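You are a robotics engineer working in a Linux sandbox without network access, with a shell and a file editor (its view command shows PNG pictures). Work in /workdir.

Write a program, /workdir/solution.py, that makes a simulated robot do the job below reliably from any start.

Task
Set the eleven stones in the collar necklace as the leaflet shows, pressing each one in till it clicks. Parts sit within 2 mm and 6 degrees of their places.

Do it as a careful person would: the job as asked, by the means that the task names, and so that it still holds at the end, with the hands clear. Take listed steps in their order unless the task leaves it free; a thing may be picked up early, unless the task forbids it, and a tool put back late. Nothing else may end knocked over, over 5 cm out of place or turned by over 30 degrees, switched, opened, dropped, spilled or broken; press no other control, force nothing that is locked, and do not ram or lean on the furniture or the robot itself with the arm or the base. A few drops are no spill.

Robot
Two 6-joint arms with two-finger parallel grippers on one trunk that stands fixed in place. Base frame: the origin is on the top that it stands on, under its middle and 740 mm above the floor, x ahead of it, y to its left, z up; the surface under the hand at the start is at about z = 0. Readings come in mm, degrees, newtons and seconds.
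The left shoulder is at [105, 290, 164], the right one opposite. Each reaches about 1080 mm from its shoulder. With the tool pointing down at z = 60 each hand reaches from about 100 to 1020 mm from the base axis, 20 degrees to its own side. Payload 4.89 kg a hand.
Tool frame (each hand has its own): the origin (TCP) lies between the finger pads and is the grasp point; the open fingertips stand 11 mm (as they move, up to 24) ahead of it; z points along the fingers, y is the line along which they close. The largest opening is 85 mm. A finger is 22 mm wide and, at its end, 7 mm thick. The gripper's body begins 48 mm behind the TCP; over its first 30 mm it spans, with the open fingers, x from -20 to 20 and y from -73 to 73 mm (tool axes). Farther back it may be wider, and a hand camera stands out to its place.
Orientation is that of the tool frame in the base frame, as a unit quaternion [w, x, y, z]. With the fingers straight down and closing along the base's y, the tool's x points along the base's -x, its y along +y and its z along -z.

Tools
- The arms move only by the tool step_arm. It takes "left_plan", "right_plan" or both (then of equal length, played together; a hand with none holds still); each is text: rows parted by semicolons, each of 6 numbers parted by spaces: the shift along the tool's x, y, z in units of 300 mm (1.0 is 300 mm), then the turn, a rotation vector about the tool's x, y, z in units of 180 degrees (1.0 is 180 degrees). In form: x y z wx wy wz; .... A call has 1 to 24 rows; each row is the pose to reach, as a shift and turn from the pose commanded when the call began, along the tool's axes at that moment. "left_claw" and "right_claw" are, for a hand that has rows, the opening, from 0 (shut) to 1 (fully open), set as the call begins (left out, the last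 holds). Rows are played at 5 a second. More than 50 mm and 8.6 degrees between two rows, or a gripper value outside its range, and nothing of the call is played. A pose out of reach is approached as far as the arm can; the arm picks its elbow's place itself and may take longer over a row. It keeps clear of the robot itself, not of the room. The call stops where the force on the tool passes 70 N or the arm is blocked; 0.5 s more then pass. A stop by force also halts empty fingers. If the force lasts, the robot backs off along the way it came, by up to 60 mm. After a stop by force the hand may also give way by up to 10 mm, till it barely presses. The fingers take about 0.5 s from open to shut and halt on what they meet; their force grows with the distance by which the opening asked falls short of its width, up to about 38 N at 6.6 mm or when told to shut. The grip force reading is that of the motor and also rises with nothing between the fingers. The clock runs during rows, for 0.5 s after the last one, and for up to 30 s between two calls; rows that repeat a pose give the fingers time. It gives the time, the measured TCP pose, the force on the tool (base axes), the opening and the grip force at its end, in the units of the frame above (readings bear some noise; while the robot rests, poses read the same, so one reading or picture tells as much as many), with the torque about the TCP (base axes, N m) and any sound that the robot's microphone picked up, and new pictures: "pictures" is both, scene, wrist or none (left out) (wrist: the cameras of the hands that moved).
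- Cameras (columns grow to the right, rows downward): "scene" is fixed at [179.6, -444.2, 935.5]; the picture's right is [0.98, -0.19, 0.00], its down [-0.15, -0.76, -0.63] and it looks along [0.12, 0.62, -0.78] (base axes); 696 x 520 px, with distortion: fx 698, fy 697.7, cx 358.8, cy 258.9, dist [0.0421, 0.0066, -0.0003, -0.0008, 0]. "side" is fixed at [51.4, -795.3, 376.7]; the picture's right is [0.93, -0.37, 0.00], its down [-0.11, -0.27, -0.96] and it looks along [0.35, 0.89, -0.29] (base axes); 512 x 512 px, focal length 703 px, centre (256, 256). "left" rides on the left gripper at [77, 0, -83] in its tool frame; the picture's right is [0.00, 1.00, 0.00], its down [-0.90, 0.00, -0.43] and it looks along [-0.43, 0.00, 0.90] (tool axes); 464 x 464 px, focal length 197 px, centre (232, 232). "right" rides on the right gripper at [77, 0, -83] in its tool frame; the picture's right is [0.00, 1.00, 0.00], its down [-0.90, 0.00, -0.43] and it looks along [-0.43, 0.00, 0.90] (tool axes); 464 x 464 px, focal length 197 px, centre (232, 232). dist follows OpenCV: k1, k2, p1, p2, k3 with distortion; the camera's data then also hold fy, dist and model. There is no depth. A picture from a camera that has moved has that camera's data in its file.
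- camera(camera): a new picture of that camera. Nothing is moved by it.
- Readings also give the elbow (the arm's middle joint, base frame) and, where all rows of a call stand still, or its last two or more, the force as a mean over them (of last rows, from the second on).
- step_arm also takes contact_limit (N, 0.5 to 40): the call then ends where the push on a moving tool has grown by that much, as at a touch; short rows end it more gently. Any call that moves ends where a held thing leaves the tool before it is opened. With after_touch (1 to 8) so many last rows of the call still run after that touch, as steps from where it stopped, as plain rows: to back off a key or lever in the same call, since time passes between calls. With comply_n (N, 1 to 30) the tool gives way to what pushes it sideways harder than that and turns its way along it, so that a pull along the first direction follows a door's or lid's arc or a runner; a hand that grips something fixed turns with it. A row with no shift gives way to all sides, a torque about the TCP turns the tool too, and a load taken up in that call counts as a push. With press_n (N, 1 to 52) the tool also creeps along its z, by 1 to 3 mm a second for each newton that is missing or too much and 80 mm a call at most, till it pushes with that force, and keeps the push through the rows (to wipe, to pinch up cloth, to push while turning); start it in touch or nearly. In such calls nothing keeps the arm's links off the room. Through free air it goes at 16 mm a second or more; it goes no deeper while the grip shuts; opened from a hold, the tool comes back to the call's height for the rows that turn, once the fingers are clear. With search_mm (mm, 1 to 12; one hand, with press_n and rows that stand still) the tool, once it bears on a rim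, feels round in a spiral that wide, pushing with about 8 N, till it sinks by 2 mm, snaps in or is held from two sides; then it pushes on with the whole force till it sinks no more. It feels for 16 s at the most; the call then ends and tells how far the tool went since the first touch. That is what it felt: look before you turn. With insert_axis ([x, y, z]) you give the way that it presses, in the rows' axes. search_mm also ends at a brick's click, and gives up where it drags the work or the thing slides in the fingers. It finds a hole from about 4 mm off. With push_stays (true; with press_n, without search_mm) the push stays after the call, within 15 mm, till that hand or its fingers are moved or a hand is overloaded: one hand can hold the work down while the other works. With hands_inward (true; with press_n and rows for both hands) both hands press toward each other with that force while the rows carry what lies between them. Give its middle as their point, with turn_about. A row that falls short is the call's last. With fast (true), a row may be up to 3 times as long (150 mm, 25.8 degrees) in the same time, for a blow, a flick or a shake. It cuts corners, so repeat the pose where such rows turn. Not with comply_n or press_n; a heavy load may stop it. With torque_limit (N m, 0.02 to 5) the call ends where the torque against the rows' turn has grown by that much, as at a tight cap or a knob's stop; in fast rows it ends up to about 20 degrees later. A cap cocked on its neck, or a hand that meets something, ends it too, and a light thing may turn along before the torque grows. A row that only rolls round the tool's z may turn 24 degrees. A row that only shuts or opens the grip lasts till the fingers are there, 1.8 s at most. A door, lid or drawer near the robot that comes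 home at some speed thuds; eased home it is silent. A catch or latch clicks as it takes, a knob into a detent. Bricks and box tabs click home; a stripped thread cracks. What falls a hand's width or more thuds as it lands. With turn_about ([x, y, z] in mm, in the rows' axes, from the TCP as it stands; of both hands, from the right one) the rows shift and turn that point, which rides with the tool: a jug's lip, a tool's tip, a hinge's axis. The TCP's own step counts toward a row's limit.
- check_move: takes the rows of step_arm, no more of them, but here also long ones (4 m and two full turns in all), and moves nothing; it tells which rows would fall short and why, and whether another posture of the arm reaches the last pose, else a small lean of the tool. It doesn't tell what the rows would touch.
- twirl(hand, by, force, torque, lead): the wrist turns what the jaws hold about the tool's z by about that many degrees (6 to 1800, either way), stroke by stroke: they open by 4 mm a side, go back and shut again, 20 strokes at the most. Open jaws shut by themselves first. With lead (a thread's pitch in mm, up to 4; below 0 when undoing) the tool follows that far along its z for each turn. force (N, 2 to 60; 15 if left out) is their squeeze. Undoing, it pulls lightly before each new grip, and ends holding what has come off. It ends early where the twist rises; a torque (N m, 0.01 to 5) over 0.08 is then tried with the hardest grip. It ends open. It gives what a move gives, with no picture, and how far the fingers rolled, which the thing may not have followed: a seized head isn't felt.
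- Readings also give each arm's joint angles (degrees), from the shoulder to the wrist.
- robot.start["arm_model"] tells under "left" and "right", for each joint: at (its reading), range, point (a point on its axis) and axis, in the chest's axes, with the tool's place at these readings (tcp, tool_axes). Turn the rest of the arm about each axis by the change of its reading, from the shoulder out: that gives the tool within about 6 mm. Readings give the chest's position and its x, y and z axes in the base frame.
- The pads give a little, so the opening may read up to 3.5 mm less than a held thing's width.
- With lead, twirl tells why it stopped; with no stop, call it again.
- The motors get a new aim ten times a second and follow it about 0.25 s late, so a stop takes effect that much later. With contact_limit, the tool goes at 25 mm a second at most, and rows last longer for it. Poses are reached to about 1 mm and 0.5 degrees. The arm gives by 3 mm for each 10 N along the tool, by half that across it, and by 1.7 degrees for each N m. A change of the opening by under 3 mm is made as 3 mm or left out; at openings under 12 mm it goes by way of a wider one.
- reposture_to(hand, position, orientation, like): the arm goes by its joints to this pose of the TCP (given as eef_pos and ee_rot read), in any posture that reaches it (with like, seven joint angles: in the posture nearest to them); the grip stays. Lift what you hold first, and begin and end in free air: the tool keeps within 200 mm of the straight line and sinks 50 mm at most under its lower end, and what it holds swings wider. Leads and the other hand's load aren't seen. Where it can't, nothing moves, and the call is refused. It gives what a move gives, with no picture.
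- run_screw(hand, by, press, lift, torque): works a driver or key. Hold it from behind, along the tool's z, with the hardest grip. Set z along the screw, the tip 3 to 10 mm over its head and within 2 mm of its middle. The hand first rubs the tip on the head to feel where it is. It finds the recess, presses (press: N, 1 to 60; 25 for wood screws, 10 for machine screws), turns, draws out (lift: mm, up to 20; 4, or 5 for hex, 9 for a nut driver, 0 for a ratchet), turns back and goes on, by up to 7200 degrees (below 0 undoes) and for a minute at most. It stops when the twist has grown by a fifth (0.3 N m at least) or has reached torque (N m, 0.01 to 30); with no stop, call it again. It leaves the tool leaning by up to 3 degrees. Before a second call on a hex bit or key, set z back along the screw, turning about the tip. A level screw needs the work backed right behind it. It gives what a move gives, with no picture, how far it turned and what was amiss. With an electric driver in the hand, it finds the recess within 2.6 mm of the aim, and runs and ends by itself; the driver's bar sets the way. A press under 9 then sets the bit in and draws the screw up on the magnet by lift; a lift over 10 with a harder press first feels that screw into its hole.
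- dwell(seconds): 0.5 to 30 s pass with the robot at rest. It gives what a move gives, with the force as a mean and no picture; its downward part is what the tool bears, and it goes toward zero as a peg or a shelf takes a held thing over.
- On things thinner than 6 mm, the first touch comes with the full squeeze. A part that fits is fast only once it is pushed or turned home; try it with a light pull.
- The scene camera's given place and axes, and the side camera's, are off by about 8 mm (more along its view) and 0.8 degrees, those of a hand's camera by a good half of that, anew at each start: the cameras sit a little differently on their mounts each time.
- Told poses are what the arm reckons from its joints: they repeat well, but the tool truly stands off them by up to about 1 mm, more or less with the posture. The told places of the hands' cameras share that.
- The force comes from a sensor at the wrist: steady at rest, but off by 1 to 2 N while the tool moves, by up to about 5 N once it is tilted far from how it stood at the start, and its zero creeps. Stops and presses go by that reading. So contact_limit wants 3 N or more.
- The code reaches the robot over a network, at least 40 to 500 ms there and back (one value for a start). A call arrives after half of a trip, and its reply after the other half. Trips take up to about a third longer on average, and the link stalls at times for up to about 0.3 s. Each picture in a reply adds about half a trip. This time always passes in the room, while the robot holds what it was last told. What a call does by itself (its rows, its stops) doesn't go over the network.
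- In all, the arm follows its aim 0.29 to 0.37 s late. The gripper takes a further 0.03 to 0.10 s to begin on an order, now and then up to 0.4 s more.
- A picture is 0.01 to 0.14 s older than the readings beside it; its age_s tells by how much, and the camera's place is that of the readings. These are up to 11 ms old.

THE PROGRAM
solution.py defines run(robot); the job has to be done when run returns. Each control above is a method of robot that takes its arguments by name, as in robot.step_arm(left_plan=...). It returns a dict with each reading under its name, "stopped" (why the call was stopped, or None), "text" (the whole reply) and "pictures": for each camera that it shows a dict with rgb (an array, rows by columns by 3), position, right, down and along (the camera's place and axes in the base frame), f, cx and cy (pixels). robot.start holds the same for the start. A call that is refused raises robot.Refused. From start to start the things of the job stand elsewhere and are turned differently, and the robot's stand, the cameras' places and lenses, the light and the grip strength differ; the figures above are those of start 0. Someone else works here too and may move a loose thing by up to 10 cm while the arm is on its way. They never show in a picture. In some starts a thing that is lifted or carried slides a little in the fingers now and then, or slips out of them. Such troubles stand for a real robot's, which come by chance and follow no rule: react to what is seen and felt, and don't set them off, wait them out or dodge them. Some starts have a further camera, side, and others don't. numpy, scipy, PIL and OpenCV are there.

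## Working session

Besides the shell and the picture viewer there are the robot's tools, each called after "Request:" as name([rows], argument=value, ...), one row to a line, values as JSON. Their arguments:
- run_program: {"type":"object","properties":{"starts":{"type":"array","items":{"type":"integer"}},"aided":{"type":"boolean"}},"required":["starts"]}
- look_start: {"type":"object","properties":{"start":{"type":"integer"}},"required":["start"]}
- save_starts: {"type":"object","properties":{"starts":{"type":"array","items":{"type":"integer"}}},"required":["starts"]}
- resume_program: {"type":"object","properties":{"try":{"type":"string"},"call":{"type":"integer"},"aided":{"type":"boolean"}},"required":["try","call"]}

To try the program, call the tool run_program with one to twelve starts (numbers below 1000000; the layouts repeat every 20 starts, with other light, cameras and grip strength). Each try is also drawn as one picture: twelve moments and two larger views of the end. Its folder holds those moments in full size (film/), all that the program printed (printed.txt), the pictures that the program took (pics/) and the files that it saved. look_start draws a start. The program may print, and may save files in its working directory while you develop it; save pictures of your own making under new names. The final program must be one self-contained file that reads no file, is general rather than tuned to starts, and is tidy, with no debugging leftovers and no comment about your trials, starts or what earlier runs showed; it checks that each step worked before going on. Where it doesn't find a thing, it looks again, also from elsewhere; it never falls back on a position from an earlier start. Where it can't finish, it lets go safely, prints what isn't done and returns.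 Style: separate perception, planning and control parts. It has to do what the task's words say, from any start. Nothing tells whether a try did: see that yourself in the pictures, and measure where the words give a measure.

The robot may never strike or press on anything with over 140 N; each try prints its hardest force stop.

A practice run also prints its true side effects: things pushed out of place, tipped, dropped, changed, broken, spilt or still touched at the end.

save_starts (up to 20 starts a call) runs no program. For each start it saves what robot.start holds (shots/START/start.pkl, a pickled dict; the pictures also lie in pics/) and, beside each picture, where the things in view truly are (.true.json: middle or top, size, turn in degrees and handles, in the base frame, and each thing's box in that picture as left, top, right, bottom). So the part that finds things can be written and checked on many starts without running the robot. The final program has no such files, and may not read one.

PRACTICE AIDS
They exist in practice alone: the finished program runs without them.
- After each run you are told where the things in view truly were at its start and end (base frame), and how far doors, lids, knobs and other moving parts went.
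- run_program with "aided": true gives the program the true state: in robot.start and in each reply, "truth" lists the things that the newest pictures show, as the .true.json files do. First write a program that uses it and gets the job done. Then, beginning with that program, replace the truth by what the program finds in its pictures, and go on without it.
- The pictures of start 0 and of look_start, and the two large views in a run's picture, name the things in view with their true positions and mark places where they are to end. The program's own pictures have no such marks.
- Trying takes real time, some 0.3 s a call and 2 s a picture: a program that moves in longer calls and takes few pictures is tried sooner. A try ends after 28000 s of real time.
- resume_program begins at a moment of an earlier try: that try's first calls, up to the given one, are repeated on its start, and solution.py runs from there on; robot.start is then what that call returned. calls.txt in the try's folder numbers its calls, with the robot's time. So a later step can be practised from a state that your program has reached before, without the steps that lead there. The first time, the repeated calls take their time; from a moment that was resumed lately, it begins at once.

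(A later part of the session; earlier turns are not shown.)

```bash
cd /workdir && sed -n 88,191p src/10_views.py; sed -n 1,40p src/12_stones.py; cat src/14_collar.py
```

```text
        total += seen * np.stack([4 * warmth(rgb) + np.log(rgb[..., 0] + 10), np.ones_like(seen)])
    woodiness = np.where(total[1] > 0.5, total[0] / np.maximum(total[1], 0.5), total[0].sum() / total[1].sum())
    around = grid(np.arange(-220, 221, step), np.arange(-300, 301, step), REST_TOP)
    best = (-1.0, None)
    for yaw in np.arange(-30.0, 30.1, 2.0):
        local = around @ turn(UP, yaw)
        off_rest = np.minimum(*(np.max(np.abs(local[..., :2] - m) - REST_HALF, axis=-1) for m in REST_MIDDLES))
        pattern = (off_rest < 0).astype(np.float32)
        match = cv2.matchTemplate(woodiness.astype(np.float32), pattern, cv2.TM_CCOEFF_NORMED,
                                  mask=(off_rest < 14).astype(np.float32))
        i, j = np.unravel_index(np.nanargmax(np.where(np.isfinite(match), match, -1)), match.shape)
        if match[i, j] > best[0]:
            best = (match[i, j], Pose.flat(xs[i] + 220, ys[j] + 300, yaw))
    return best[1] if best[0] > 0.5 else None


def find_hole(view, seen, guess, window):
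    """The pixel at which a rest's hole appears, near where it should be, or None."""
    step = 0.4
    offsets = np.arange(-window - 9, window + 9, step)
    places = guess + grid(offsets, offsets, 0.0)
    pixels = view.project(places)
    red = sample(view.rgb[..., 0], pixels)
    darkness = 1 - cv2.GaussianBlur(red, (0, 0), 1.5 / step) / (cv2.GaussianBlur(red, (0, 0), 5 / step) + 1)
    darkness *= ndimage.minimum_filter(sample(seen, pixels), 40, mode="constant") > 0.9
    peaks = np.argwhere((darkness == ndimage.maximum_filter(darkness, 15)) & (darkness > 0.1))
    for peak in sorted(map(tuple, peaks), key=lambda peak: -darkness[peak])[:6]:
        distance = np.linalg.norm(places - places[peak], axis=-1)
        ring = red[(distance > 5.5) & (distance < 8)]
        wood = np.median(ring)
        if ring.min() > 0.72 * wood and ring.max() < 1.3 * wood and red[distance < 2.5].mean() < 0.8 * wood:
            weight = np.clip((0.88 * wood - red) / (0.25 * wood), 0, 1) * (distance < 5.2)
            return view.project(np.tensordot(weight, places, 2) / weight.sum())
    return None


def calibrate(views, board):
    """A camera's mount and the board's pose, from the rests' holes in the camera's views; or None."""
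    spread = np.array([6.0] * 3 + [0.01] * 3 + [30.0, 30.0, 5.0, 1.0])

    def model(q):
        mount = Pose(CAMERA_PLACE + q[:3], CAMERA_AXES @ Rotation.from_rotvec(q[3:6]).as_matrix())
        for view in views:
            view.set_mount(mount)
        return mount, Pose.flat(board.p[0] + q[6], board.p[1] + q[7], board.yaw + q[8], q[9])

    def misses(q):
        holes = model(q)[1].to_base(REST_HOLES)
        return np.concatenate([view.project(holes[i]) - pixel for view, i, pixel in found] + [0.2 * q / spread])

    q = np.zeros(10)
    for window, margin, scale in ((20, 20, 2.0), (5, 4, 0.25)):
        holes, found = model(q)[1].to_base(REST_HOLES), []
        for view in views:
            seen = view.unhidden(margin)
            for i in np.flatnonzero(np.linalg.norm(holes - view.camera.p, axis=1) < 330):
                pixel = find_hole(view, seen, holes[i], window)
                if pixel is not None:
                    found.append((view, i, pixel))
        if len(found) < 16:
            return None
        for loss in ("soft_l1", "cauchy"):
            q = optimize.least_squares(misses, q, x_scale=spread, loss=loss, f_scale=scale).x
    return model(q) if np.median(np.abs(misses(q)[:-10])) < 0.5 else None


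def edge_strength(view, seen, starts, ends, count):
    """How sharply the picture changes across straight lines, at points along them."""
    share = np.linspace(0.03, 0.97, count)[:, None]
    points = starts[..., None, :] + share * (ends - starts)[..., None, :]
    pixels = view.project(points)
    along = unit(view.project(points + 0.01 * (ends - starts)[..., None, :]) - pixels)
    across = 1.5 * along[..., ::-1] * (1, -1)
    brightness = cv2.GaussianBlur(np.log(view.rgb.mean(axis=-1) + 10), (0, 0), 0.8)
    step = sample(brightness, pixels + across) - sample(brightness, pixels - across)
    return np.clip(step, -0.15, 0.15) * (sample(seen, pixels) > 0.99)


def find_leaflet(views, board):
    """The pose of the leaflet, which leans back behind the board, from the edges of its sheet."""
    masks = [view.unhidden(6) for view in views]

    def poses(table):
        R = turn(UP, board.yaw + table[:, 2]) @ turn([0, 1, 0], LEAFLET_LEAN)
        return Pose(board.to_base(at_height(table[:, :2], 0.0)), R)

    def fit(table, edges):
        sheet, score = poses(table), 0.0
        for (a, b), (view, seen) in product(edges, zip(views, masks)):
            steps = edge_strength(view, seen, sheet.to_base(a), sheet.to_base(b), 24)
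            score += np.abs(steps.reshape(len(table), 3, 8).sum(axis=2)).sum(axis=1)
        return score

    corners = [(0, y, z) for y, z in ((-LEAFLET_HALF, LEAFLET_LENGTH), (-LEAFLET_HALF, 0),
                                      (LEAFLET_HALF, 0), (LEAFLET_HALF, LEAFLET_LENGTH))]
    edges = list(zip(corners, corners[1:]))
    feet = np.array(list(product(np.arange(BOARD_HALF[0] + 4, 260, 1.5), [0.0], np.arange(-12, 12.1, 0.4))))
    score = fit(feet, edges[1:2]).reshape(-1, 61)
    peaks = np.flatnonzero(score == ndimage.maximum_filter(score, 5))
    feet = feet[peaks[np.argsort(-score.ravel()[peaks])[:8]]]
    slide = np.arange(-200, 200, 2.0)
    table = np.concatenate([np.column_stack([x - slide * np.tan(np.radians(yaw)), slide, yaw + 0 * slide])
                            for x, _, yaw in feet])
    return poses(table)[np.argmax(fit(table, edges))]


# ======================================================================================
# Perception: the stones
# ======================================================================================

TABLE, FELT, WOOD, PLATE, SILVER, PAPER, PRINT = range(7)
GOLD_COLOUR, WOOD_COLOUR, GREY_COLOUR = (43, 0.35, 0.65), (34, 0.17, 0.38), (35, -0.2, 0.12)
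FELT_TINT = np.array([0.955, 1.0, 1.1])
ROUND = heading(np.arange(0, 360, 22.5))


def block(middle, half, low, high):
    return np.array([(middle[0] + x * half[0], middle[1] + y * half[1], z)
                     for x, y, z in product((-1, 1), (-1, 1), (low, high))])


def drum(place, radius, low, high):
    return np.concatenate([at_height(place[:2] + radius * ROUND[:, :2], z) for z in (low, high)])


def stone_hull(stone):
    rings = ((-CUP_HALF - STUD_LENGTH, STUD_RADIUS), (-CUP_HALF, stone.kind.radius), (CUP_HALF + 1, stone.kind.radius),
             (CUP_HALF + stone.kind.gem_height, 0.55 * stone.kind.radius))
    frame = Pose(stone.centre, swing(UP, unit(stone.axis + 1e-4)))
    return frame.to_base(np.concatenate([at_height(radius * ROUND, z) for z, radius in rings]))


def backdrop(view, scene):
    """What each pixel would show if there were no stones."""
    labels = np.full(view.rgb.shape[:2], TABLE, np.uint8)
    bands = [(PAPER, -3, 20)] + [(PRINT, z, z + 40) for z in np.arange(20, LEAFLET_LENGTH, 40)]
    for (label, low, high), y in product(bands, np.arange(-0.875, 1, 0.25) * LEAFLET_HALF):
        view.paint(labels, scene.leaflet.to_base(block((0, y), (0, LEAFLET_HALF / 8 + 8), low, high)), label)
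    strips = [(0, y) for y in np.arange(-0.9, 1, 0.2) * BOARD_HALF[1]]
    for strip in strips:
        view.paint(labels, scene.board.to_base(block(strip, (BOARD_HALF[0], BOARD_HALF[1] / 10), 0, BOARD_TOP)), WOOD)
    for x, y in strips:
        inside = block((x, y * 0.988), (BOARD_HALF[0] - 3, BOARD_HALF[1] / 10), BOARD_TOP, BOARD_TOP)
        view.paint(labels, scene.board.to_base(inside), FELT)


# ======================================================================================
# Perception: the collar
# ======================================================================================


def circle(middle, radius, count):
    """Rows of a point on a level circle and the circle's direction there."""
    angles = np.arange(count) * 360 / count
    return np.hstack([middle + radius * heading(angles), heading(angles + 90)])


def shown_edges(view, scene):
    """Rows of a point and a direction, in the collar's frame, on its edges and its gems' as far as a view shows them."""
    def unhidden(edges, stones):
        seen = view.seen.copy()
        for stone in stones:
            view.paint(seen, stone_hull(stone), 0, 3)
        pixels = view.project(scene.collar.to_base(edges[:, :3]))
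        return edges[sample(cv2.erode(seen, np.ones((7, 7))), pixels) > 0.99]

    parts = [circle(on_collar(bearing, SEAT_TOP), radius, count) for kind, bearing in SEATS
             for radius, count in ((kind.radius + SEAT_BRIM, 28), (HOLE_RADIUS, 14))]
    bearings = np.arange(-150, 151, 5.0)
    for side in (-1, 1):
        rim, ahead = (on_collar(b, PLATE_TOP, COLLAR_RADIUS + side * np.interp(np.abs(b), *PLATE_HALF_WIDTHS))
                      for b in (bearings, bearings + 1))
        parts.append(np.hstack([rim, unit(ahead - rim)]))
    shown = [unhidden(np.vstack(parts), scene.stones)]
    for stone in scene.stones:
        if stone.is_set:
            brim = circle(on_collar(stone.seat, SEAT_TOP + 2 * CUP_HALF), stone.kind.gem_radius, 20)
            toward = unit(scene.collar.to_local(view.camera.p) - brim[:, :3])
            shown.append(unhidden(brim[dot(np.cross(brim[:, 3:], UP), toward) > -0.3], scene.loose))
    return np.vstack(shown)


def find_collar(views, scene):
    """The collar's pose near where it last was, or None."""
    last, looks = scene.collar, []
    for view in views:
        points, directions = np.hsplit(shown_edges(view, scene), 2)
        if len(points) > 40:
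            places = last.to_base(points)
            along = unit(view.project(last.to_base(points + 0.1 * directions)) - view.project(places))
            weight = np.linalg.norm(places - view.camera.p, axis=1) ** -2.0
            looks.append((view, edge_tensor(view.rgb), points, along, weight))
    if not looks:
        return None

    def score(rows):
        R, total = turn(UP, last.yaw + rows[:, 3]), 0.0
        for view, tensor, local, along, weight in looks:
            places = last.p + rows[:, None, :3] + local @ transposed(R)
            total += sharpness(tensor, view.project(places), along) @ weight
        return total / sum(look[-1].sum() for look in looks)

    spread = np.array([1.2, 1.2, 0.5, 1.2])
    guesses = np.vstack([np.zeros(4), spread * np.random.default_rng(0).standard_normal((600, 4))])
    row, value = anneal(score, guesses, spread / 2, 10)
    return Pose.flat(*(last.p[:2] + row[:2]), last.yaw + row[3]) if value > 0.36 else None


def is_empty(views, scene, seat):
    """Whether the hole of a seat shows in any of these views."""
    hole = scene.collar.to_base(on_collar(seat, SEAT_TOP))
    return any(find_hole(view, view.seen, hole, 2.5) is not None for view in views_of(views, hole, 3))
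```

```bash
cd /workdir && cat src/20_planning.py
```

```text
# ======================================================================================
# Planning: room to move
# ======================================================================================

WORK_AREA_HALF, WORK_AREA_BACK = 470.0, 345.0  # from the board's middle; beyond may stand anything
ROW_SHIFT, ROW_TURN = 46.0, 8.2


def box_distance(points, low, high):
    q = np.maximum(np.asarray(low) - points, points - np.asarray(high))
    return np.linalg.norm(np.maximum(q, 0), axis=-1) + np.minimum(q.max(axis=-1), 0)


def edge_distance(sideways, lengthways):
    """The distance from a solid, given how far a point is outside two of its bounds."""
    outside = np.hypot(np.maximum(sideways, 0), np.maximum(lengthways, 0))
    return outside + np.minimum(np.maximum(sideways, lengthways), 0)


def stone_distance(points, stone):
    offset = points - stone.centre
    along = offset @ stone.axis
    across = np.sqrt(np.maximum(dot(offset, offset) - along ** 2, 0))
    body = edge_distance(across - stone.kind.radius,
                         np.maximum(along - CUP_HALF - stone.kind.gem_height, -CUP_HALF - along))
    stud = edge_distance(across - STUD_RADIUS, np.abs(along) - CUP_HALF - STUD_LENGTH)
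    return np.minimum(body, stud)


def segment_distance(points, a, b):
    share = np.clip(dot(points - a, b - a) / dot(b - a, b - a), 0, 1)
    return np.linalg.norm(points - a - share[..., None] * (b - a), axis=-1)


def leaflet_distance(scene, points):
    return box_distance(scene.leaflet.to_local(points), (-4, -LEAFLET_HALF - 5, -50),
                        (200, LEAFLET_HALF + 5, LEAFLET_LENGTH + 5))


def board_distance(scene, points):
    """The distance of points from the table and from the board with its rests, pins and collar."""
    local, z = scene.board.to_local(points), points[..., 2]
    sizes = [z, box_distance(local, (-BOARD_HALF[0], -BOARD_HALF[1], -50), (*BOARD_HALF, BOARD_TOP))]
    for middle in REST_MIDDLES:
        sizes.append(box_distance(local, (*np.subtract(middle, REST_HALF), 0), (*np.add(middle, REST_HALF), REST_TOP)))
    distance = np.minimum.reduce(sizes)

    near = (z < 45) & (np.hypot(local[..., 0] - COLLAR_MIDDLE[0], local[..., 1]) < 125)
    local, z, ring = local[near], z[near], scene.collar.to_local(points[near])
    bearing = np.degrees(np.arctan2(np.abs(ring[:, 1]), -ring[:, 0]))
    off_plate = np.abs(np.hypot(ring[:, 0], ring[:, 1]) - COLLAR_RADIUS) - np.interp(bearing, *PLATE_HALF_WIDTHS)
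    sizes = [distance[near], edge_distance(off_plate, z - PLATE_TOP)]
    posts = [(local, pin, PIN_RADIUS, PIN_TOP) for pin in PINS]
    posts += [(ring, on_collar(b, 0), kind.radius + SEAT_BRIM, SEAT_TOP) for kind, b in SEATS]
    posts += [(ring, on_collar(b, 0), 4.0, 20.0) for b in (COLLAR_END, -COLLAR_END)]
    for frame, place, radius, top in posts:
        sizes.append(edge_distance(np.hypot(frame[:, 0] - place[0], frame[:, 1] - place[1]) - radius, z - top))
    distance[near] = np.minimum.reduce(sizes)
    return distance


def scene_distance(scene, points, without=None):
    """The distance of points from all that is known, and from the bounds of the work area."""
    distance = np.minimum(board_distance(scene, points), leaflet_distance(scene, points))
    local = scene.board.to_local(points)
    aside = np.abs(local[..., 1]) - WORK_AREA_HALF
    distance = np.minimum.reduce([distance, edge_distance(-aside, local[..., 2] - 190), 145 - aside,
                                  WORK_AREA_BACK - local[..., 0]])
    low = points[..., 2] < 110
    if low.any():
        nearby = points[low]
        sizes = [stone_distance(nearby, stone) - (0.0 if stone.is_set else 0.7)
                 for stone in scene.stones if stone is not without
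                 and box_distance(stone.centre, nearby.min(axis=0), nearby.max(axis=0)) < 70]
        distance[low] = np.minimum.reduce([distance[low]] + sizes)
    return distance


def hand_spheres(opening):
    """Rows of x, y, z and radius that cover the hand, in the tool's frame."""
    tip, inner = fingertip(opening), opening / 2
    finger = [(x, inner + y, tip - z, 0) for x in np.linspace(-PAD_HALF, PAD_HALF, 7)
              for y in (0, PAD_THICKNESS) for z in (0, 5, 11)]
    finger += [(x, inner + 13, tip - z, 0) for x in (-8, 0, 8) for z in (6.5, 14)]
    finger += [(x, inner + 8, tip - 26, 9) for x in (-5, 5)]
    finger += [(x, inner + y, tip - 50, 15) for x in (-7, 7) for y in (0, 18)]
    finger += [(0, 52, -65, 25), (0, 20, -70, 28)]
    finger = np.array(finger, float)
    body = [(0, 0, z, 46) for z in (-110, -145, -180)] + [(86, 0, -99, 27), (58, 0, -112, 24)]
    body += [(-42, y, z, 20) for y in (-12, 12) for z in (-92, -112)]
    return np.vstack([finger, finger * (1, -1, 1, 1), body])


@dataclass
class Posture:
    """Where an arm's joints lie, for a tool pose or a batch of them."""
    bend: np.ndarray
    roll: np.ndarray
    base: np.ndarray
    shoulder: np.ndarray
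    elbow: np.ndarray
    forearm_start: np.ndarray
    forearm_end: np.ndarray
    wrist_bend: np.ndarray
    wrist: np.ndarray


def posture(hand, pose):
    """Inverse kinematics of the arm with its elbow up."""
    mirror = np.array([1.0, -SIDE[hand], 1.0])
    axes = mirror[:, None] * pose.R * mirror
    base = np.array([60.0, -420.0, 164.0])
    wrist = pose.p * mirror - 242.0 * axes[..., 2] - base
    radial = np.sqrt(np.maximum(wrist[..., 0] ** 2 + wrist[..., 1] ** 2 - 133.0 ** 2, 1.0))
    swivel = np.degrees(np.arctan2(wrist[..., 1], wrist[..., 0]) - np.arctan2(133.0, radial))
    out, across = heading(swivel), heading(swivel + 90)
    link = unit(np.cross(axes[..., 2], across))
    wrist_bend = wrist - 100.0 * link
    r, h = dot(wrist_bend, out), wrist_bend[..., 2]
    bend = np.arccos(np.clip((r * r + h * h - 425.0 ** 2 - 392.0 ** 2) / (2 * 425.0 * 392.0), -1, 1))
    lean = np.arctan2(r, h) - np.arctan2(392.0 * np.sin(bend), 425.0 + 392.0 * np.cos(bend))
    elbow = 425.0 * (np.sin(lean)[..., None] * out + np.cos(lean)[..., None] * UP)
    roll = np.degrees(np.arctan2(dot(link, axes[..., 1]), -dot(link, axes[..., 0])))
    joints = (0 * out, 138.0 * across, elbow + 70.0 * across, elbow + 7.0 * across,
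              wrist_bend - 126.0 * across, wrist_bend, wrist)
    return Posture(np.degrees(bend), roll, *((joint + base) * mirror for joint in joints))


class Space:
    """Tells which poses one arm can take, with the other arm standing as it does.

    Its whim gives random extra costs of a given shape, so that a choice which failed isn't made over and over.
    """

    def __init__(self, scene, hand, other_pose, whim=np.zeros):
        self.scene, self.hand, self.whim = scene, hand, whim
        other = posture("left" if hand == "right" else "right", other_pose)
        self.other_links = ((other.base, other.shoulder), (other.shoulder, other.elbow),
                            (other.forearm_start, other.forearm_end), (other.wrist_bend, other.wrist),
                            (other.wrist, other_pose.p))

    def reach(self, poses):
        """The arm's margin to its joints' limits, to the robot itself and to the room; below 0 is out."""
        arm = posture(self.hand, poses)
        shaft = np.stack([poses.to_base((0, 0, z)) for z in (-60, -150, -242)])
        camera = poses.to_base((86, 0, -99))
        joints = np.stack([arm.wrist, arm.wrist_bend, arm.forearm_end, arm.forearm_start,
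                           (arm.forearm_end + arm.forearm_start) / 2])
        margins = [4 * (156 - arm.bend), 4 * (arm.bend - 20), 4 * (168 - np.abs(arm.roll)),
                   segment_distance(arm.wrist_bend, arm.base, arm.shoulder) - 160,
                   segment_distance(shaft, arm.base, arm.shoulder).min(axis=0) - 168,
                   segment_distance(shaft, arm.shoulder, arm.elbow).min(axis=0) - 168,
                   segment_distance(camera, arm.base, arm.shoulder) - 115,
                   np.hypot(shaft[..., 0], shaft[..., 1]).min(axis=0) - 115,
                   np.hypot(joints[..., 0], joints[..., 1]).min(axis=0) - 110,
                   np.hypot(camera[..., 0], camera[..., 1]) - 100,
                   scene_distance(self.scene, joints).min(axis=0) - 75]
        for a, b in self.other_links:
            margins.append(segment_distance(np.concatenate([shaft, joints]), a, b).min(axis=0) - 165)
            margins.append(segment_distance(camera, a, b) - 120)
        return np.minimum.reduce(margins)

    def clearance(self, poses, opening, without=None):
        """The hand's least distance from the scene, for a batch of poses."""
        spheres = hand_spheres(opening)
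        points = poses.p[:, None] + spheres[:, :3] @ transposed(poses.R)
        return (scene_distance(self.scene, points, without) - spheres[:, 3]).min(axis=1)

    def travel_time(self, start, goals):
        roll = np.abs(posture(self.hand, goals).roll - posture(self.hand, start).roll)
        turning = np.hypot(roll, angle_between(goals.R[..., 2], start.R[..., 2]))
        return np.maximum(np.linalg.norm(goals.p - start.p, axis=-1) / ROW_SHIFT, turning / ROW_TURN) / 5

    def glide(self, first, last):
        """Rows straight from one stop to the next; a stop is a place, the tool's z and the last joint's roll."""
        def poses(shares):
            stops = first + shares[:, None] * (last - first)
            unrolled = Pose(stops[:, :3], swing(-UP, unit(stops[:, 3:6])) @ TOOL_DOWN)
            missing = SIDE[self.hand] * (posture(self.hand, unrolled).roll - stops[:, 6])
            return Pose(unrolled.p, unrolled.R @ turn(UP, missing))

        shares = np.linspace(0, 1, 61)
        path = poses(shares)
        steps = np.maximum(np.linalg.norm(np.diff(path.p, axis=0), axis=1) / ROW_SHIFT,
                           rotation_size(transposed(path.R[:-1]) @ path.R[1:]) / ROW_TURN)
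        done = np.concatenate([[0.0], np.cumsum(steps + 1e-6)])
        count = int(np.ceil(done[-1]))
        rows = poses(np.interp(np.linspace(0, done[-1], count + 1)[1:], done, shares))
        return [rows[i] for i in range(count)]

    def route(self, start, goal, opening, without=None, margin=14.0):
        """Rows from one free pose to another, or None."""
        ends = Pose.batch([start, goal])
        margin = min(margin, self.clearance(ends, opening, without).min() - 1.0)
        least_reach = min(0.0, self.reach(ends).min()) - 2.0
        first, last = end_stops = np.column_stack([ends.p, ends.R[..., 2], posture(self.hand, ends).roll])
        ways = [[]]
        for pull, height, upright in product((0.0, 0.35, 0.7, 1.0), (70, 110, 160, 230), (False, True)):
            over = end_stops.copy()
            over[:, :3] = at_height(ends.p + pull * (self.scene.board.p - ends.p), np.maximum(ends.p[:, 2], height))
            over[:, 3:6] = -UP if upright else over[:, 3:6]
            ways.append(list(over))
        for way in ways:
            stops = [first] + way + [last]
            rows = [row for a, b in zip(stops, stops[1:]) if b is last or not np.allclose(a, b) for row in self.glide(a, b)]
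            path = Pose.batch([start] + rows)
            between = [Pose(path.p[:-1] + s * np.diff(path.p, axis=0), path.R[1:]) for s in (0.33, 0.67, 1.0)]
            if self.reach(path).min() >= least_reach and all(
                    self.clearance(poses, opening, without).min() >= margin for poses in between):
                return rows
        return None


# ======================================================================================
# Planning: where to look from
# ======================================================================================


def view_poses(target, yaws, pitches, distances, spots):
    """Tool poses that show the target at given spots of the picture, with their distances."""
    table = np.array([(*rest, *spot) for *rest, spot in product(yaws, pitches, distances, spots)], float)
    R = tool_turned(table[:, 0], table[:, 1])
    sight = unit(np.column_stack([table[:, 3:], np.ones(len(table))])) @ CAMERA_AXES.T
    return Pose(target - apply(R, CAMERA_PLACE + table[:, 2:3] * sight), R), table[:, 2]


def best_view(space, start, poses, cost, target):
    """The rows to the cheapest of these poses that is free and has the target in sight, or None."""
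    cameras = poses.to_base(CAMERA_PLACE)
    sight = cameras + np.linspace(0, 0.9, 8)[:, None, None] * (target - cameras)
    usable = (space.reach(poses) > 0) & (leaflet_distance(space.scene, sight).min(axis=0) > 2)
    order = [i for i in np.argsort(cost) if usable[i]]
    for first in range(0, len(order), 40):
        some = np.array(order[first:first + 40])
        for i in some[space.clearance(poses[some], FULL_OPENING) > 16][:4]:
            rows = space.route(start, poses[i], FULL_OPENING)
            if rows:
                return rows
    return None


def plan_survey_view(space, start, target, yaw, pitch, distance):
    """Rows to a view as near as may be to the one asked for."""
    poses, distances = view_poses(target, yaw + np.arange(-60, 61, 20), pitch + np.arange(-20, 31, 10),
                                  distance + np.array([0, 35, 70]), [(0, -0.2)])
    cost = rotation_size(transposed(tool_turned(yaw, pitch)) @ poses.R) / 20 + distances / 40
    return best_view(space, start, poses, cost, target)


def plan_close_view(space, start, target, earlier):
    """Rows to a close view of a stone, from another side than the earlier camera places."""
    poses, distances = view_poses(target, np.arange(-180, 180, 20), (-25, -12, 0, 15, 30), (105, 125, 150, 190),
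                                  [(-0.6, -0.3), (0.6, -0.3), (0, -0.1), (0, -0.6)])
    sides = poses.to_base(CAMERA_PLACE) - target
    cost = distances / 25 + space.travel_time(start, poses) + np.abs(angle_between(sides, UP) - 42) / 15
    for place in earlier:
        cost += np.maximum(60 - angle_between(sides, place - target), 0) / 8
    return best_view(space, start, poses, cost, target)
```

```bash
cd /workdir && cat src/22_grasps.py src/30_arm.py
```

```text
# ======================================================================================
# Planning: taking a stone and putting it somewhere
# ======================================================================================

BACK_OFF = 32.0
CARRY_HEIGHT = 55.0  # of a carried stone's middle
RELEASE_GAP = 6.0
MOST_TOOL_TILT = 56.0
# The values that a hold's angle, aside, depth and skew may take.
SETTING_HOLDS = ((0, 5, -5, 10, -10, 15, -15), (0, 2.5, -2.5), (1.6, 1.0))
TURNING_HOLDS = (range(-180, 180, 6), (0, 2.5, -2.5, 4.5, -4.5, 6, -6), (1.2, 2.0, 3.0, 4.5))
PINCHING_HOLDS = (range(-180, 180, 15), (0, 3, -3, 6, -6), (4.0, 5.5), (15, -15, 30, -30, 90, -90))
# Tilts at which a stone may be let go, with the cost of the work that is left after that.
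RELEASES = ((0, 0.0), (12, 0.6), (24, 0.8), (36, 1.6), (90, 8.0), (82, 8.5), (98, 9.0), (180, 20.0), (160, 20.0))
# Places on the felt and the table, from the board's middle, where a stone may wait.
WAITING_PLACES = [(x, y) for x, ys in ((14, (0,)), (-88, (-100, 100)), (-165, np.arange(-150, 151, 50)),
                                       (-12, (-187, 187)), (-100, (-300, 300)), (0, (-300, 300))) for y in ys]


@dataclass
class Transfer:
    """One pick and place; the stone goes into a seat if it names one."""
    hold: Hold
    opening: float
    pick: Pose
    place: Pose = None
    seat: float = None
    cost: float = 0.0


def backed_off(poses, distance=BACK_OFF):
    return poses.shifted(-distance * poses.R[..., 2])


def lifted(poses, hold):
    """The poses raised straight up till the held stone is at carrying height."""
    return poses.shifted(np.maximum(CARRY_HEIGHT - poses.to_base(hold.centre)[..., 2:], 0.0) * UP)


def tool_tilt(poses):
    return angle_between(poses.R[..., 2], -UP)


def stop_cost(space, poses, hold, opening, stone):
    """The cost of going to each pose, closing or opening there and leaving again; infinite where that can't be."""
    cost = np.full(len(poses.p), np.inf)
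    tests = ((lambda q: MOST_TOOL_TILT - tool_tilt(q), 0.0, 0.0),
             (lambda q: space.clearance(q, hold.width, stone), 0.9, 2.0),
             (lambda q: space.clearance(q, opening, stone), 0.9, 2.0),
             (lambda q: space.clearance(backed_off(q, 10), opening, stone), 0.9, 0.0),
             (lambda q: space.clearance(q.shifted(10 * UP), hold.width, stone), 0.9, 0.0),
             (lambda q: np.minimum.reduce([space.reach(r) for r in (q, backed_off(q), lifted(q, hold))]) / 15, 0.0, 1.0))
    left, tight = np.arange(len(cost)), np.zeros(len(cost))
    for test, least, ample in tests:
        margin = test(poses[left])
        tight[left] = np.maximum(tight[left], ample - margin)
        left = left[margin > least]
        if not len(left):
            return cost
    cost[left] = 1.5 * tight[left] + (tool_tilt(poses[left]) / 35) ** 2 + space.whim(len(left))
    return cost


def best_pick(space, start, stone, hold):
    """The cheapest way to take the stone in this hold, or None."""
    level = unit(np.cross(UP, stone.axis)) if stone.tilt > 0.5 else np.array([0.0, 1.0, 0.0])
    closings = apply(turn(stone.axis, np.arange(0.0, 360, 10)), level)
    skew = turn(np.cross(closings, stone.axis), np.full(len(closings), hold.skew))
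    poses = hold.tool_poses(stone.centre, apply(skew, stone.axis), apply(skew, closings))
    for gap, penalty in ((10.0, 0.0), (5.0, 1.0)):
        cost = stop_cost(space, poses, hold, hold.width + gap, stone) + penalty
        if np.isfinite(cost).any():
            cost += space.travel_time(start, poses) / 6 + np.abs(poses.R[:, 2, 1]) * 2
            return Transfer(hold, hold.width + gap, poses[np.argmin(cost)], cost=cost.min())
    return None


def has_room(scene, stone, centre, gap):
    """Whether the stone could come down on a place without touching another."""
    disc = np.concatenate([centre + radius * ROUND for radius in np.linspace(0, stone.kind.radius + gap, 5)])
    points = np.concatenate([disc + z * UP for z in (-4, 0, 4, 10)])
    return all(stone_distance(points, other).min() > 0 for other in scene.others(stone))


def best_seat(space, start, stone, hold):
    """The cheapest way to bring a held stone into a free seat of its kind: cost, pose and seat; or None."""
    options = []
    for bearing in space.scene.free_seats(stone.kind):
        centre = space.scene.seated(bearing)
        if has_room(space.scene, stone, centre, 2.5):
            poses = hold.tool_poses(centre, UP, heading(np.arange(0.0, 360, 10)))
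            cost = stop_cost(space, poses, hold, hold.width + RELEASE_GAP, stone) + space.travel_time(start, poses) / 6
            radial = unit(at_height(centre - space.scene.collar.p, 0.0))
            cost += 2 * (1 - np.abs(poses.R[..., 1] @ radial))
            options.append((cost.min(), poses[np.argmin(cost)], bearing))
    best = min(options, key=lambda option: option[0], default=None)
    return best if best and np.isfinite(best[0]) else None


def can_travel(space, start, stone, transfer):
    """Whether the hand can get to the stone, and with it to its place."""
    ends = (lifted(pose, transfer.hold) for pose in (transfer.pick, transfer.place))
    return bool(space.route(start, backed_off(transfer.pick), transfer.opening)
                and space.route(*ends, transfer.hold.width, stone))


def plan_setting(space, start, stone):
    """The cheapest transfer of a stone straight into its seat, or None."""
    def awkwardness(hold):
        return abs(hold.angle) / 6 + abs(hold.aside) / 3 + abs(hold.depth - 1.6) * 1.5

    best = None
    for hold in sorted((Hold(stone.kind, *row) for row in product(*SETTING_HOLDS)), key=awkwardness):
        if best and best.cost < awkwardness(hold) + 1.0:
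            break
        pick = best_pick(space, start, stone, hold)
        seat = pick and best_seat(space, pick.pick, stone, hold)
        if seat:
            transfer = replace(pick, place=seat[1], seat=seat[2], cost=pick.cost + seat[0] + awkwardness(hold))
            if (not best or transfer.cost < best.cost) and can_travel(space, start, stone, transfer):
                best = transfer
    return best


def release_options(hold):
    """Ways to let go of a held stone on level ground, cheapest first: cost, signed tilt and height of its middle."""
    spheres, options = hand_spheres(hold.width), []
    for (tilt, work_left), sign in product(RELEASES, (1, -1)):
        pose = hold.tool_poses(np.zeros(3), turn([0, 1, 0], sign * tilt)[:, 2], np.array([0.0, 1.0, 0.0]))
        hand_below = -(pose.to_base(spheres[:, :3])[:, 2] - spheres[:, 3]).min()
        height = hold.kind.height(angle_between(pose.R @ hold.axis, UP))
        fall = max(hand_below + 1.1 - height, 0.0)
        if tool_tilt(pose) < MOST_TOOL_TILT and fall < 3.0 and (tilt % 180 or sign > 0):
            options.append((work_left + fall + (tool_tilt(pose) / 35) ** 2, sign * tilt, height + fall))
    return sorted(options)


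def best_waiting_place(space, start, stone, hold, tilt, height):
    """The cheapest pose in which to let go of a held stone on a free place, or None."""
    scene, options = space.scene, []
    closings = heading(np.arange(0.0, 360, 20))
    axes = apply(turn(closings, np.full(len(closings), float(tilt))), UP)
    for place in WAITING_PLACES:
        centre = scene.board.to_base((*place, 0))
        centre = at_height(centre, ground_height(scene, centre) + height)
        if has_room(scene, stone, centre, 26):
            poses = hold.tool_poses(centre, axes, closings)
            cost = stop_cost(space, poses, hold, hold.width + RELEASE_GAP, stone) + space.travel_time(start, poses) / 6
            cost += np.hypot(centre[0] - 350, centre[1]) / 100 + (centre[2] - height > BOARD_TOP + 1)
            options.append((cost.min(), poses[np.argmin(cost)]))
    best = min(options, key=lambda option: option[0], default=None)
    return best[1] if best and np.isfinite(best[0]) else None


def plan_turning(space, start, stone, holds):
    """The cheapest transfer of a stone to a waiting place, as much nearer upright as one of these holds allows."""
    options = []
    for row in product(*holds):
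        hold = Hold(stone.kind, *row)
        if abs(abs(hold.angle) - stone.tilt) < MOST_TOOL_TILT and hold.purchase >= 4.6:
            shaky = max(7 - hold.purchase, 0) / 2 + abs(hold.aside) / 8 + max(2.5 - hold.depth, 0) / 2
            options += [(cost + shaky, hold, tilt, height) for cost, tilt, height in release_options(hold)[:2]]
    best, picks = None, {}
    for cost, hold, tilt, height in sorted(options, key=lambda option: option[0]):
        if best and best.cost < cost + (max(abs(stone.tilt - abs(hold.angle)), 0) / 35) ** 2:
            continue
        if hold not in picks:
            picks[hold] = best_pick(space, start, stone, hold)
        pick = picks[hold]
        if pick and (not best or cost + pick.cost < best.cost):
            place = best_waiting_place(space, pick.pick, stone, hold, tilt, height)
            transfer = replace(pick, place=place, cost=cost + pick.cost)
            if place and can_travel(space, start, stone, transfer):
                best = transfer
    return best


def plan_transfer(space, start, stone, is_due):
    """Into a seat if the stone is due and lies well; else to a waiting place, by a mere pinch if need be; or None."""
    return (is_due and plan_setting(space, start, stone) or plan_turning(space, start, stone, TURNING_HOLDS)
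            or plan_turning(space, start, stone, PINCHING_HOLDS))


def plan_pressing(space, start, stone, seat):
    """The pose in which the shut fingertips touch a stone's gem when it is home in a seat, or None."""
    R = tool_turned(np.arange(0.0, 360, 15))
    tcp = space.scene.seated(seat) + (CUP_HALF + stone.kind.gem_height + fingertip(0.0)) * UP
    poses = Pose(np.tile(tcp, (len(R), 1)), R)
    free = (space.reach(poses) > 0) & (space.clearance(poses, 0.0, stone) > 1.5)
    return poses[free][np.argmin(space.travel_time(start, poses[free]))] if free.any() else None


def plan_putting_down(space, start, stone, hold):
    """The best pose in which to let go of a stone that is already in the hand, or None."""
    places = (best_waiting_place(space, start, stone, hold, tilt, height) for _, tilt, height in release_options(hold))
    return next(filter(None, places), None)


# ======================================================================================
# Planning: what to move next
# ======================================================================================


def due_kind(scene):
    """The kind of the leaflet's first step that isn't done, or None."""
    return next((kind for kind in KINDS if scene.free_seats(kind)), None)


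def seat_distance(scene, kind, stone):
    return min(np.linalg.norm(stone.centre - scene.seated(bearing)) for bearing in scene.free_seats(kind))


def seat_under(scene, stone):
    """The free seat of its own kind that a loose stone stands in, or None."""
    return next((bearing for bearing in scene.free_seats(stone.kind)
                 if stone.tilt < 12 and np.linalg.norm(stone.centre - scene.seated(bearing)) < 3.5), None)


def next_stone(scene, kind):
    """The handiest stone of a kind; failing that, the one most likely mistaken for another kind; or None."""
    def spare(sort):
        return sum(stone.kind is sort for stone in scene.loose) > len(scene.free_seats(sort))

    fitting = sorted((stone for stone in scene.loose if stone.kind is kind), key=lambda stone: -stone.score)
    if fitting:
        return min(fitting[:len(scene.free_seats(kind))],
                   key=lambda stone: stone.tilt + seat_distance(scene, kind, stone) / 10)
    doubtful = [stone for stone in scene.loose if not stone.gauged and (spare(stone.kind) or stone.tilt > 60)]
    return min(doubtful, key=lambda stone: stone.score - spare(stone.kind), default=None)


def stones_to_move(space, start, stone, kind):
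    """The stones worth moving to get this one set, in the order in which to try them."""
    scene = space.scene
    others = [other for other in scene.loose if other is not stone]
    at_seats = [other for other in others if seat_distance(scene, kind, other) < 50]
    if at_seats and stone.kind is kind and not best_seat(space, start, stone, Hold(kind, 0.0, 0.0, 1.6)):
        return sorted(at_seats, key=lambda other: seat_distance(scene, kind, other))
    near = [other for other in others if np.linalg.norm(other.centre - stone.centre) < 60]
    return [stone] + sorted(near, key=lambda other: np.linalg.norm(other.centre - stone.centre))


# ======================================================================================
# Control: one arm
# ======================================================================================

TOUCH = 4.0  # the push at which a careful move stops
MOST_CONTACT_LIMIT = 40.0


class Setback(Exception):
    """A step didn't work out; the job goes on from a fresh look."""


class Arm:
    """Moves one arm, always reckoning from the pose that it last read."""

    def __init__(self, robot, hand):
        self.robot, self.hand, self.reply = robot, hand, robot.start
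        self.mount, self.gains = Pose(CAMERA_PLACE, CAMERA_AXES), None
        self.clicks = 0

    @property
    def pose(self):
        w, x, y, z = self.reply[f"{self.hand}_ee_rot"]
        return Pose(np.array(self.reply[f"{self.hand}_eef_pos"], float), Rotation.from_quat([x, y, z, w]).as_matrix())

    @property
    def width(self):
        return self.reply[f"{self.hand}_gripper_width"]

    def play(self, rows, opening=None, **options):
        """One call of step_arm; tells why it was stopped, if it was."""
        start, rows = self.pose, Pose.batch(rows)
        turns = Rotation.from_matrix(start.R.T @ rows.R).as_rotvec() / np.pi
        table = np.hstack([start.to_local(rows.p) / 300, turns])
        options[f"{self.hand}_plan"] = ";".join(" ".join(f"{v:.6f}" for v in row) for row in table)
        if opening is not None:
            options[f"{self.hand}_claw"] = opening / FULL_OPENING
        try:
            self.reply = self.robot.step_arm(**options)
        except self.robot.Refused as refusal:
            raise Setback(f"a move was refused: {refusal}")
        self.clicks += any(sound in str(self.reply.get("heard")) for sound in ("snap", "click"))
        return self.reply["stopped"]

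    def line(self, goal, step=40.0):
        """Rows straight to a pose."""
        start = self.pose
        vector = Rotation.from_matrix(start.R.T @ goal.R).as_rotvec()
        count = int(np.ceil(max(np.linalg.norm(goal.p - start.p) / step, np.degrees(np.linalg.norm(vector)) / 7.5, 1)))
        return [Pose(start.p + share * (goal.p - start.p), start.R @ Rotation.from_rotvec(share * vector).as_matrix())
                for share in np.arange(1, count + 1) / count]

    def follow(self, rows, opening=None, picture=False):
        """Goes along rows through free air."""
        rows = rows + rows[-1:] * (2 if picture else 1)
        for first in range(0, len(rows), 22):
            wanted = "wrist" if picture and first + 22 >= len(rows) else "none"
            if self.play(rows[first:first + 22], None if first else opening, pictures=wanted):
                raise Setback(f"the {self.hand} arm was stopped: {self.reply['stopped']}")
        if np.linalg.norm(self.pose.p - rows[-1].p) > 6 or rotation_size(self.pose.R.T @ rows[-1].R) > 3:
            raise Setback(f"the {self.hand} arm fell short")

    def look(self, rows, opening=None):
        """Goes along rows, and returns the view from their end."""
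        self.follow(rows, opening, picture=True)
        return View(self.reply["pictures"][self.hand], self.pose.p, self.width, self.mount)

    def creep(self, goal, step, force=TOUCH):
        """Goes straight toward a pose till it is there or pushes with the force; tells whether it was stopped."""
        step = max(step, np.linalg.norm(goal.p - self.pose.p) / 23)
        return bool(self.play(self.line(goal, step) + [goal], contact_limit=force))

    def grip(self, opening):
        self.play([self.pose] * 2, opening)

    def press(self, force):
        """Pushes straight down up to a force, and eases off again."""
        goal = self.pose.shifted(-(force * ARM_GIVE + 5) * UP)
        if force > MOST_CONTACT_LIMIT:
            self.play([self.pose] * 10, press_n=force)
            self.play([self.pose.shifted(force * ARM_GIVE * UP)] * 2)
        elif not self.creep(goal, 1.0, force):
            self.play([self.pose.shifted(self.pose.p - goal.p)] * 2)

    def feel_for_hole(self, force):
        """Feels round for a hole under what it holds and presses it in; tells whether it found one."""
        down = [round(float(v), 4) for v in self.pose.R.T @ -UP]
        return bool(self.play([self.pose] * 3, press_n=force, search_mm=5, insert_axis=down))

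    def withdraw(self, goal):
        """Leaves a place where it may still be pressing on something."""
        self.play(self.line(goal, 12.0) + [goal])
```

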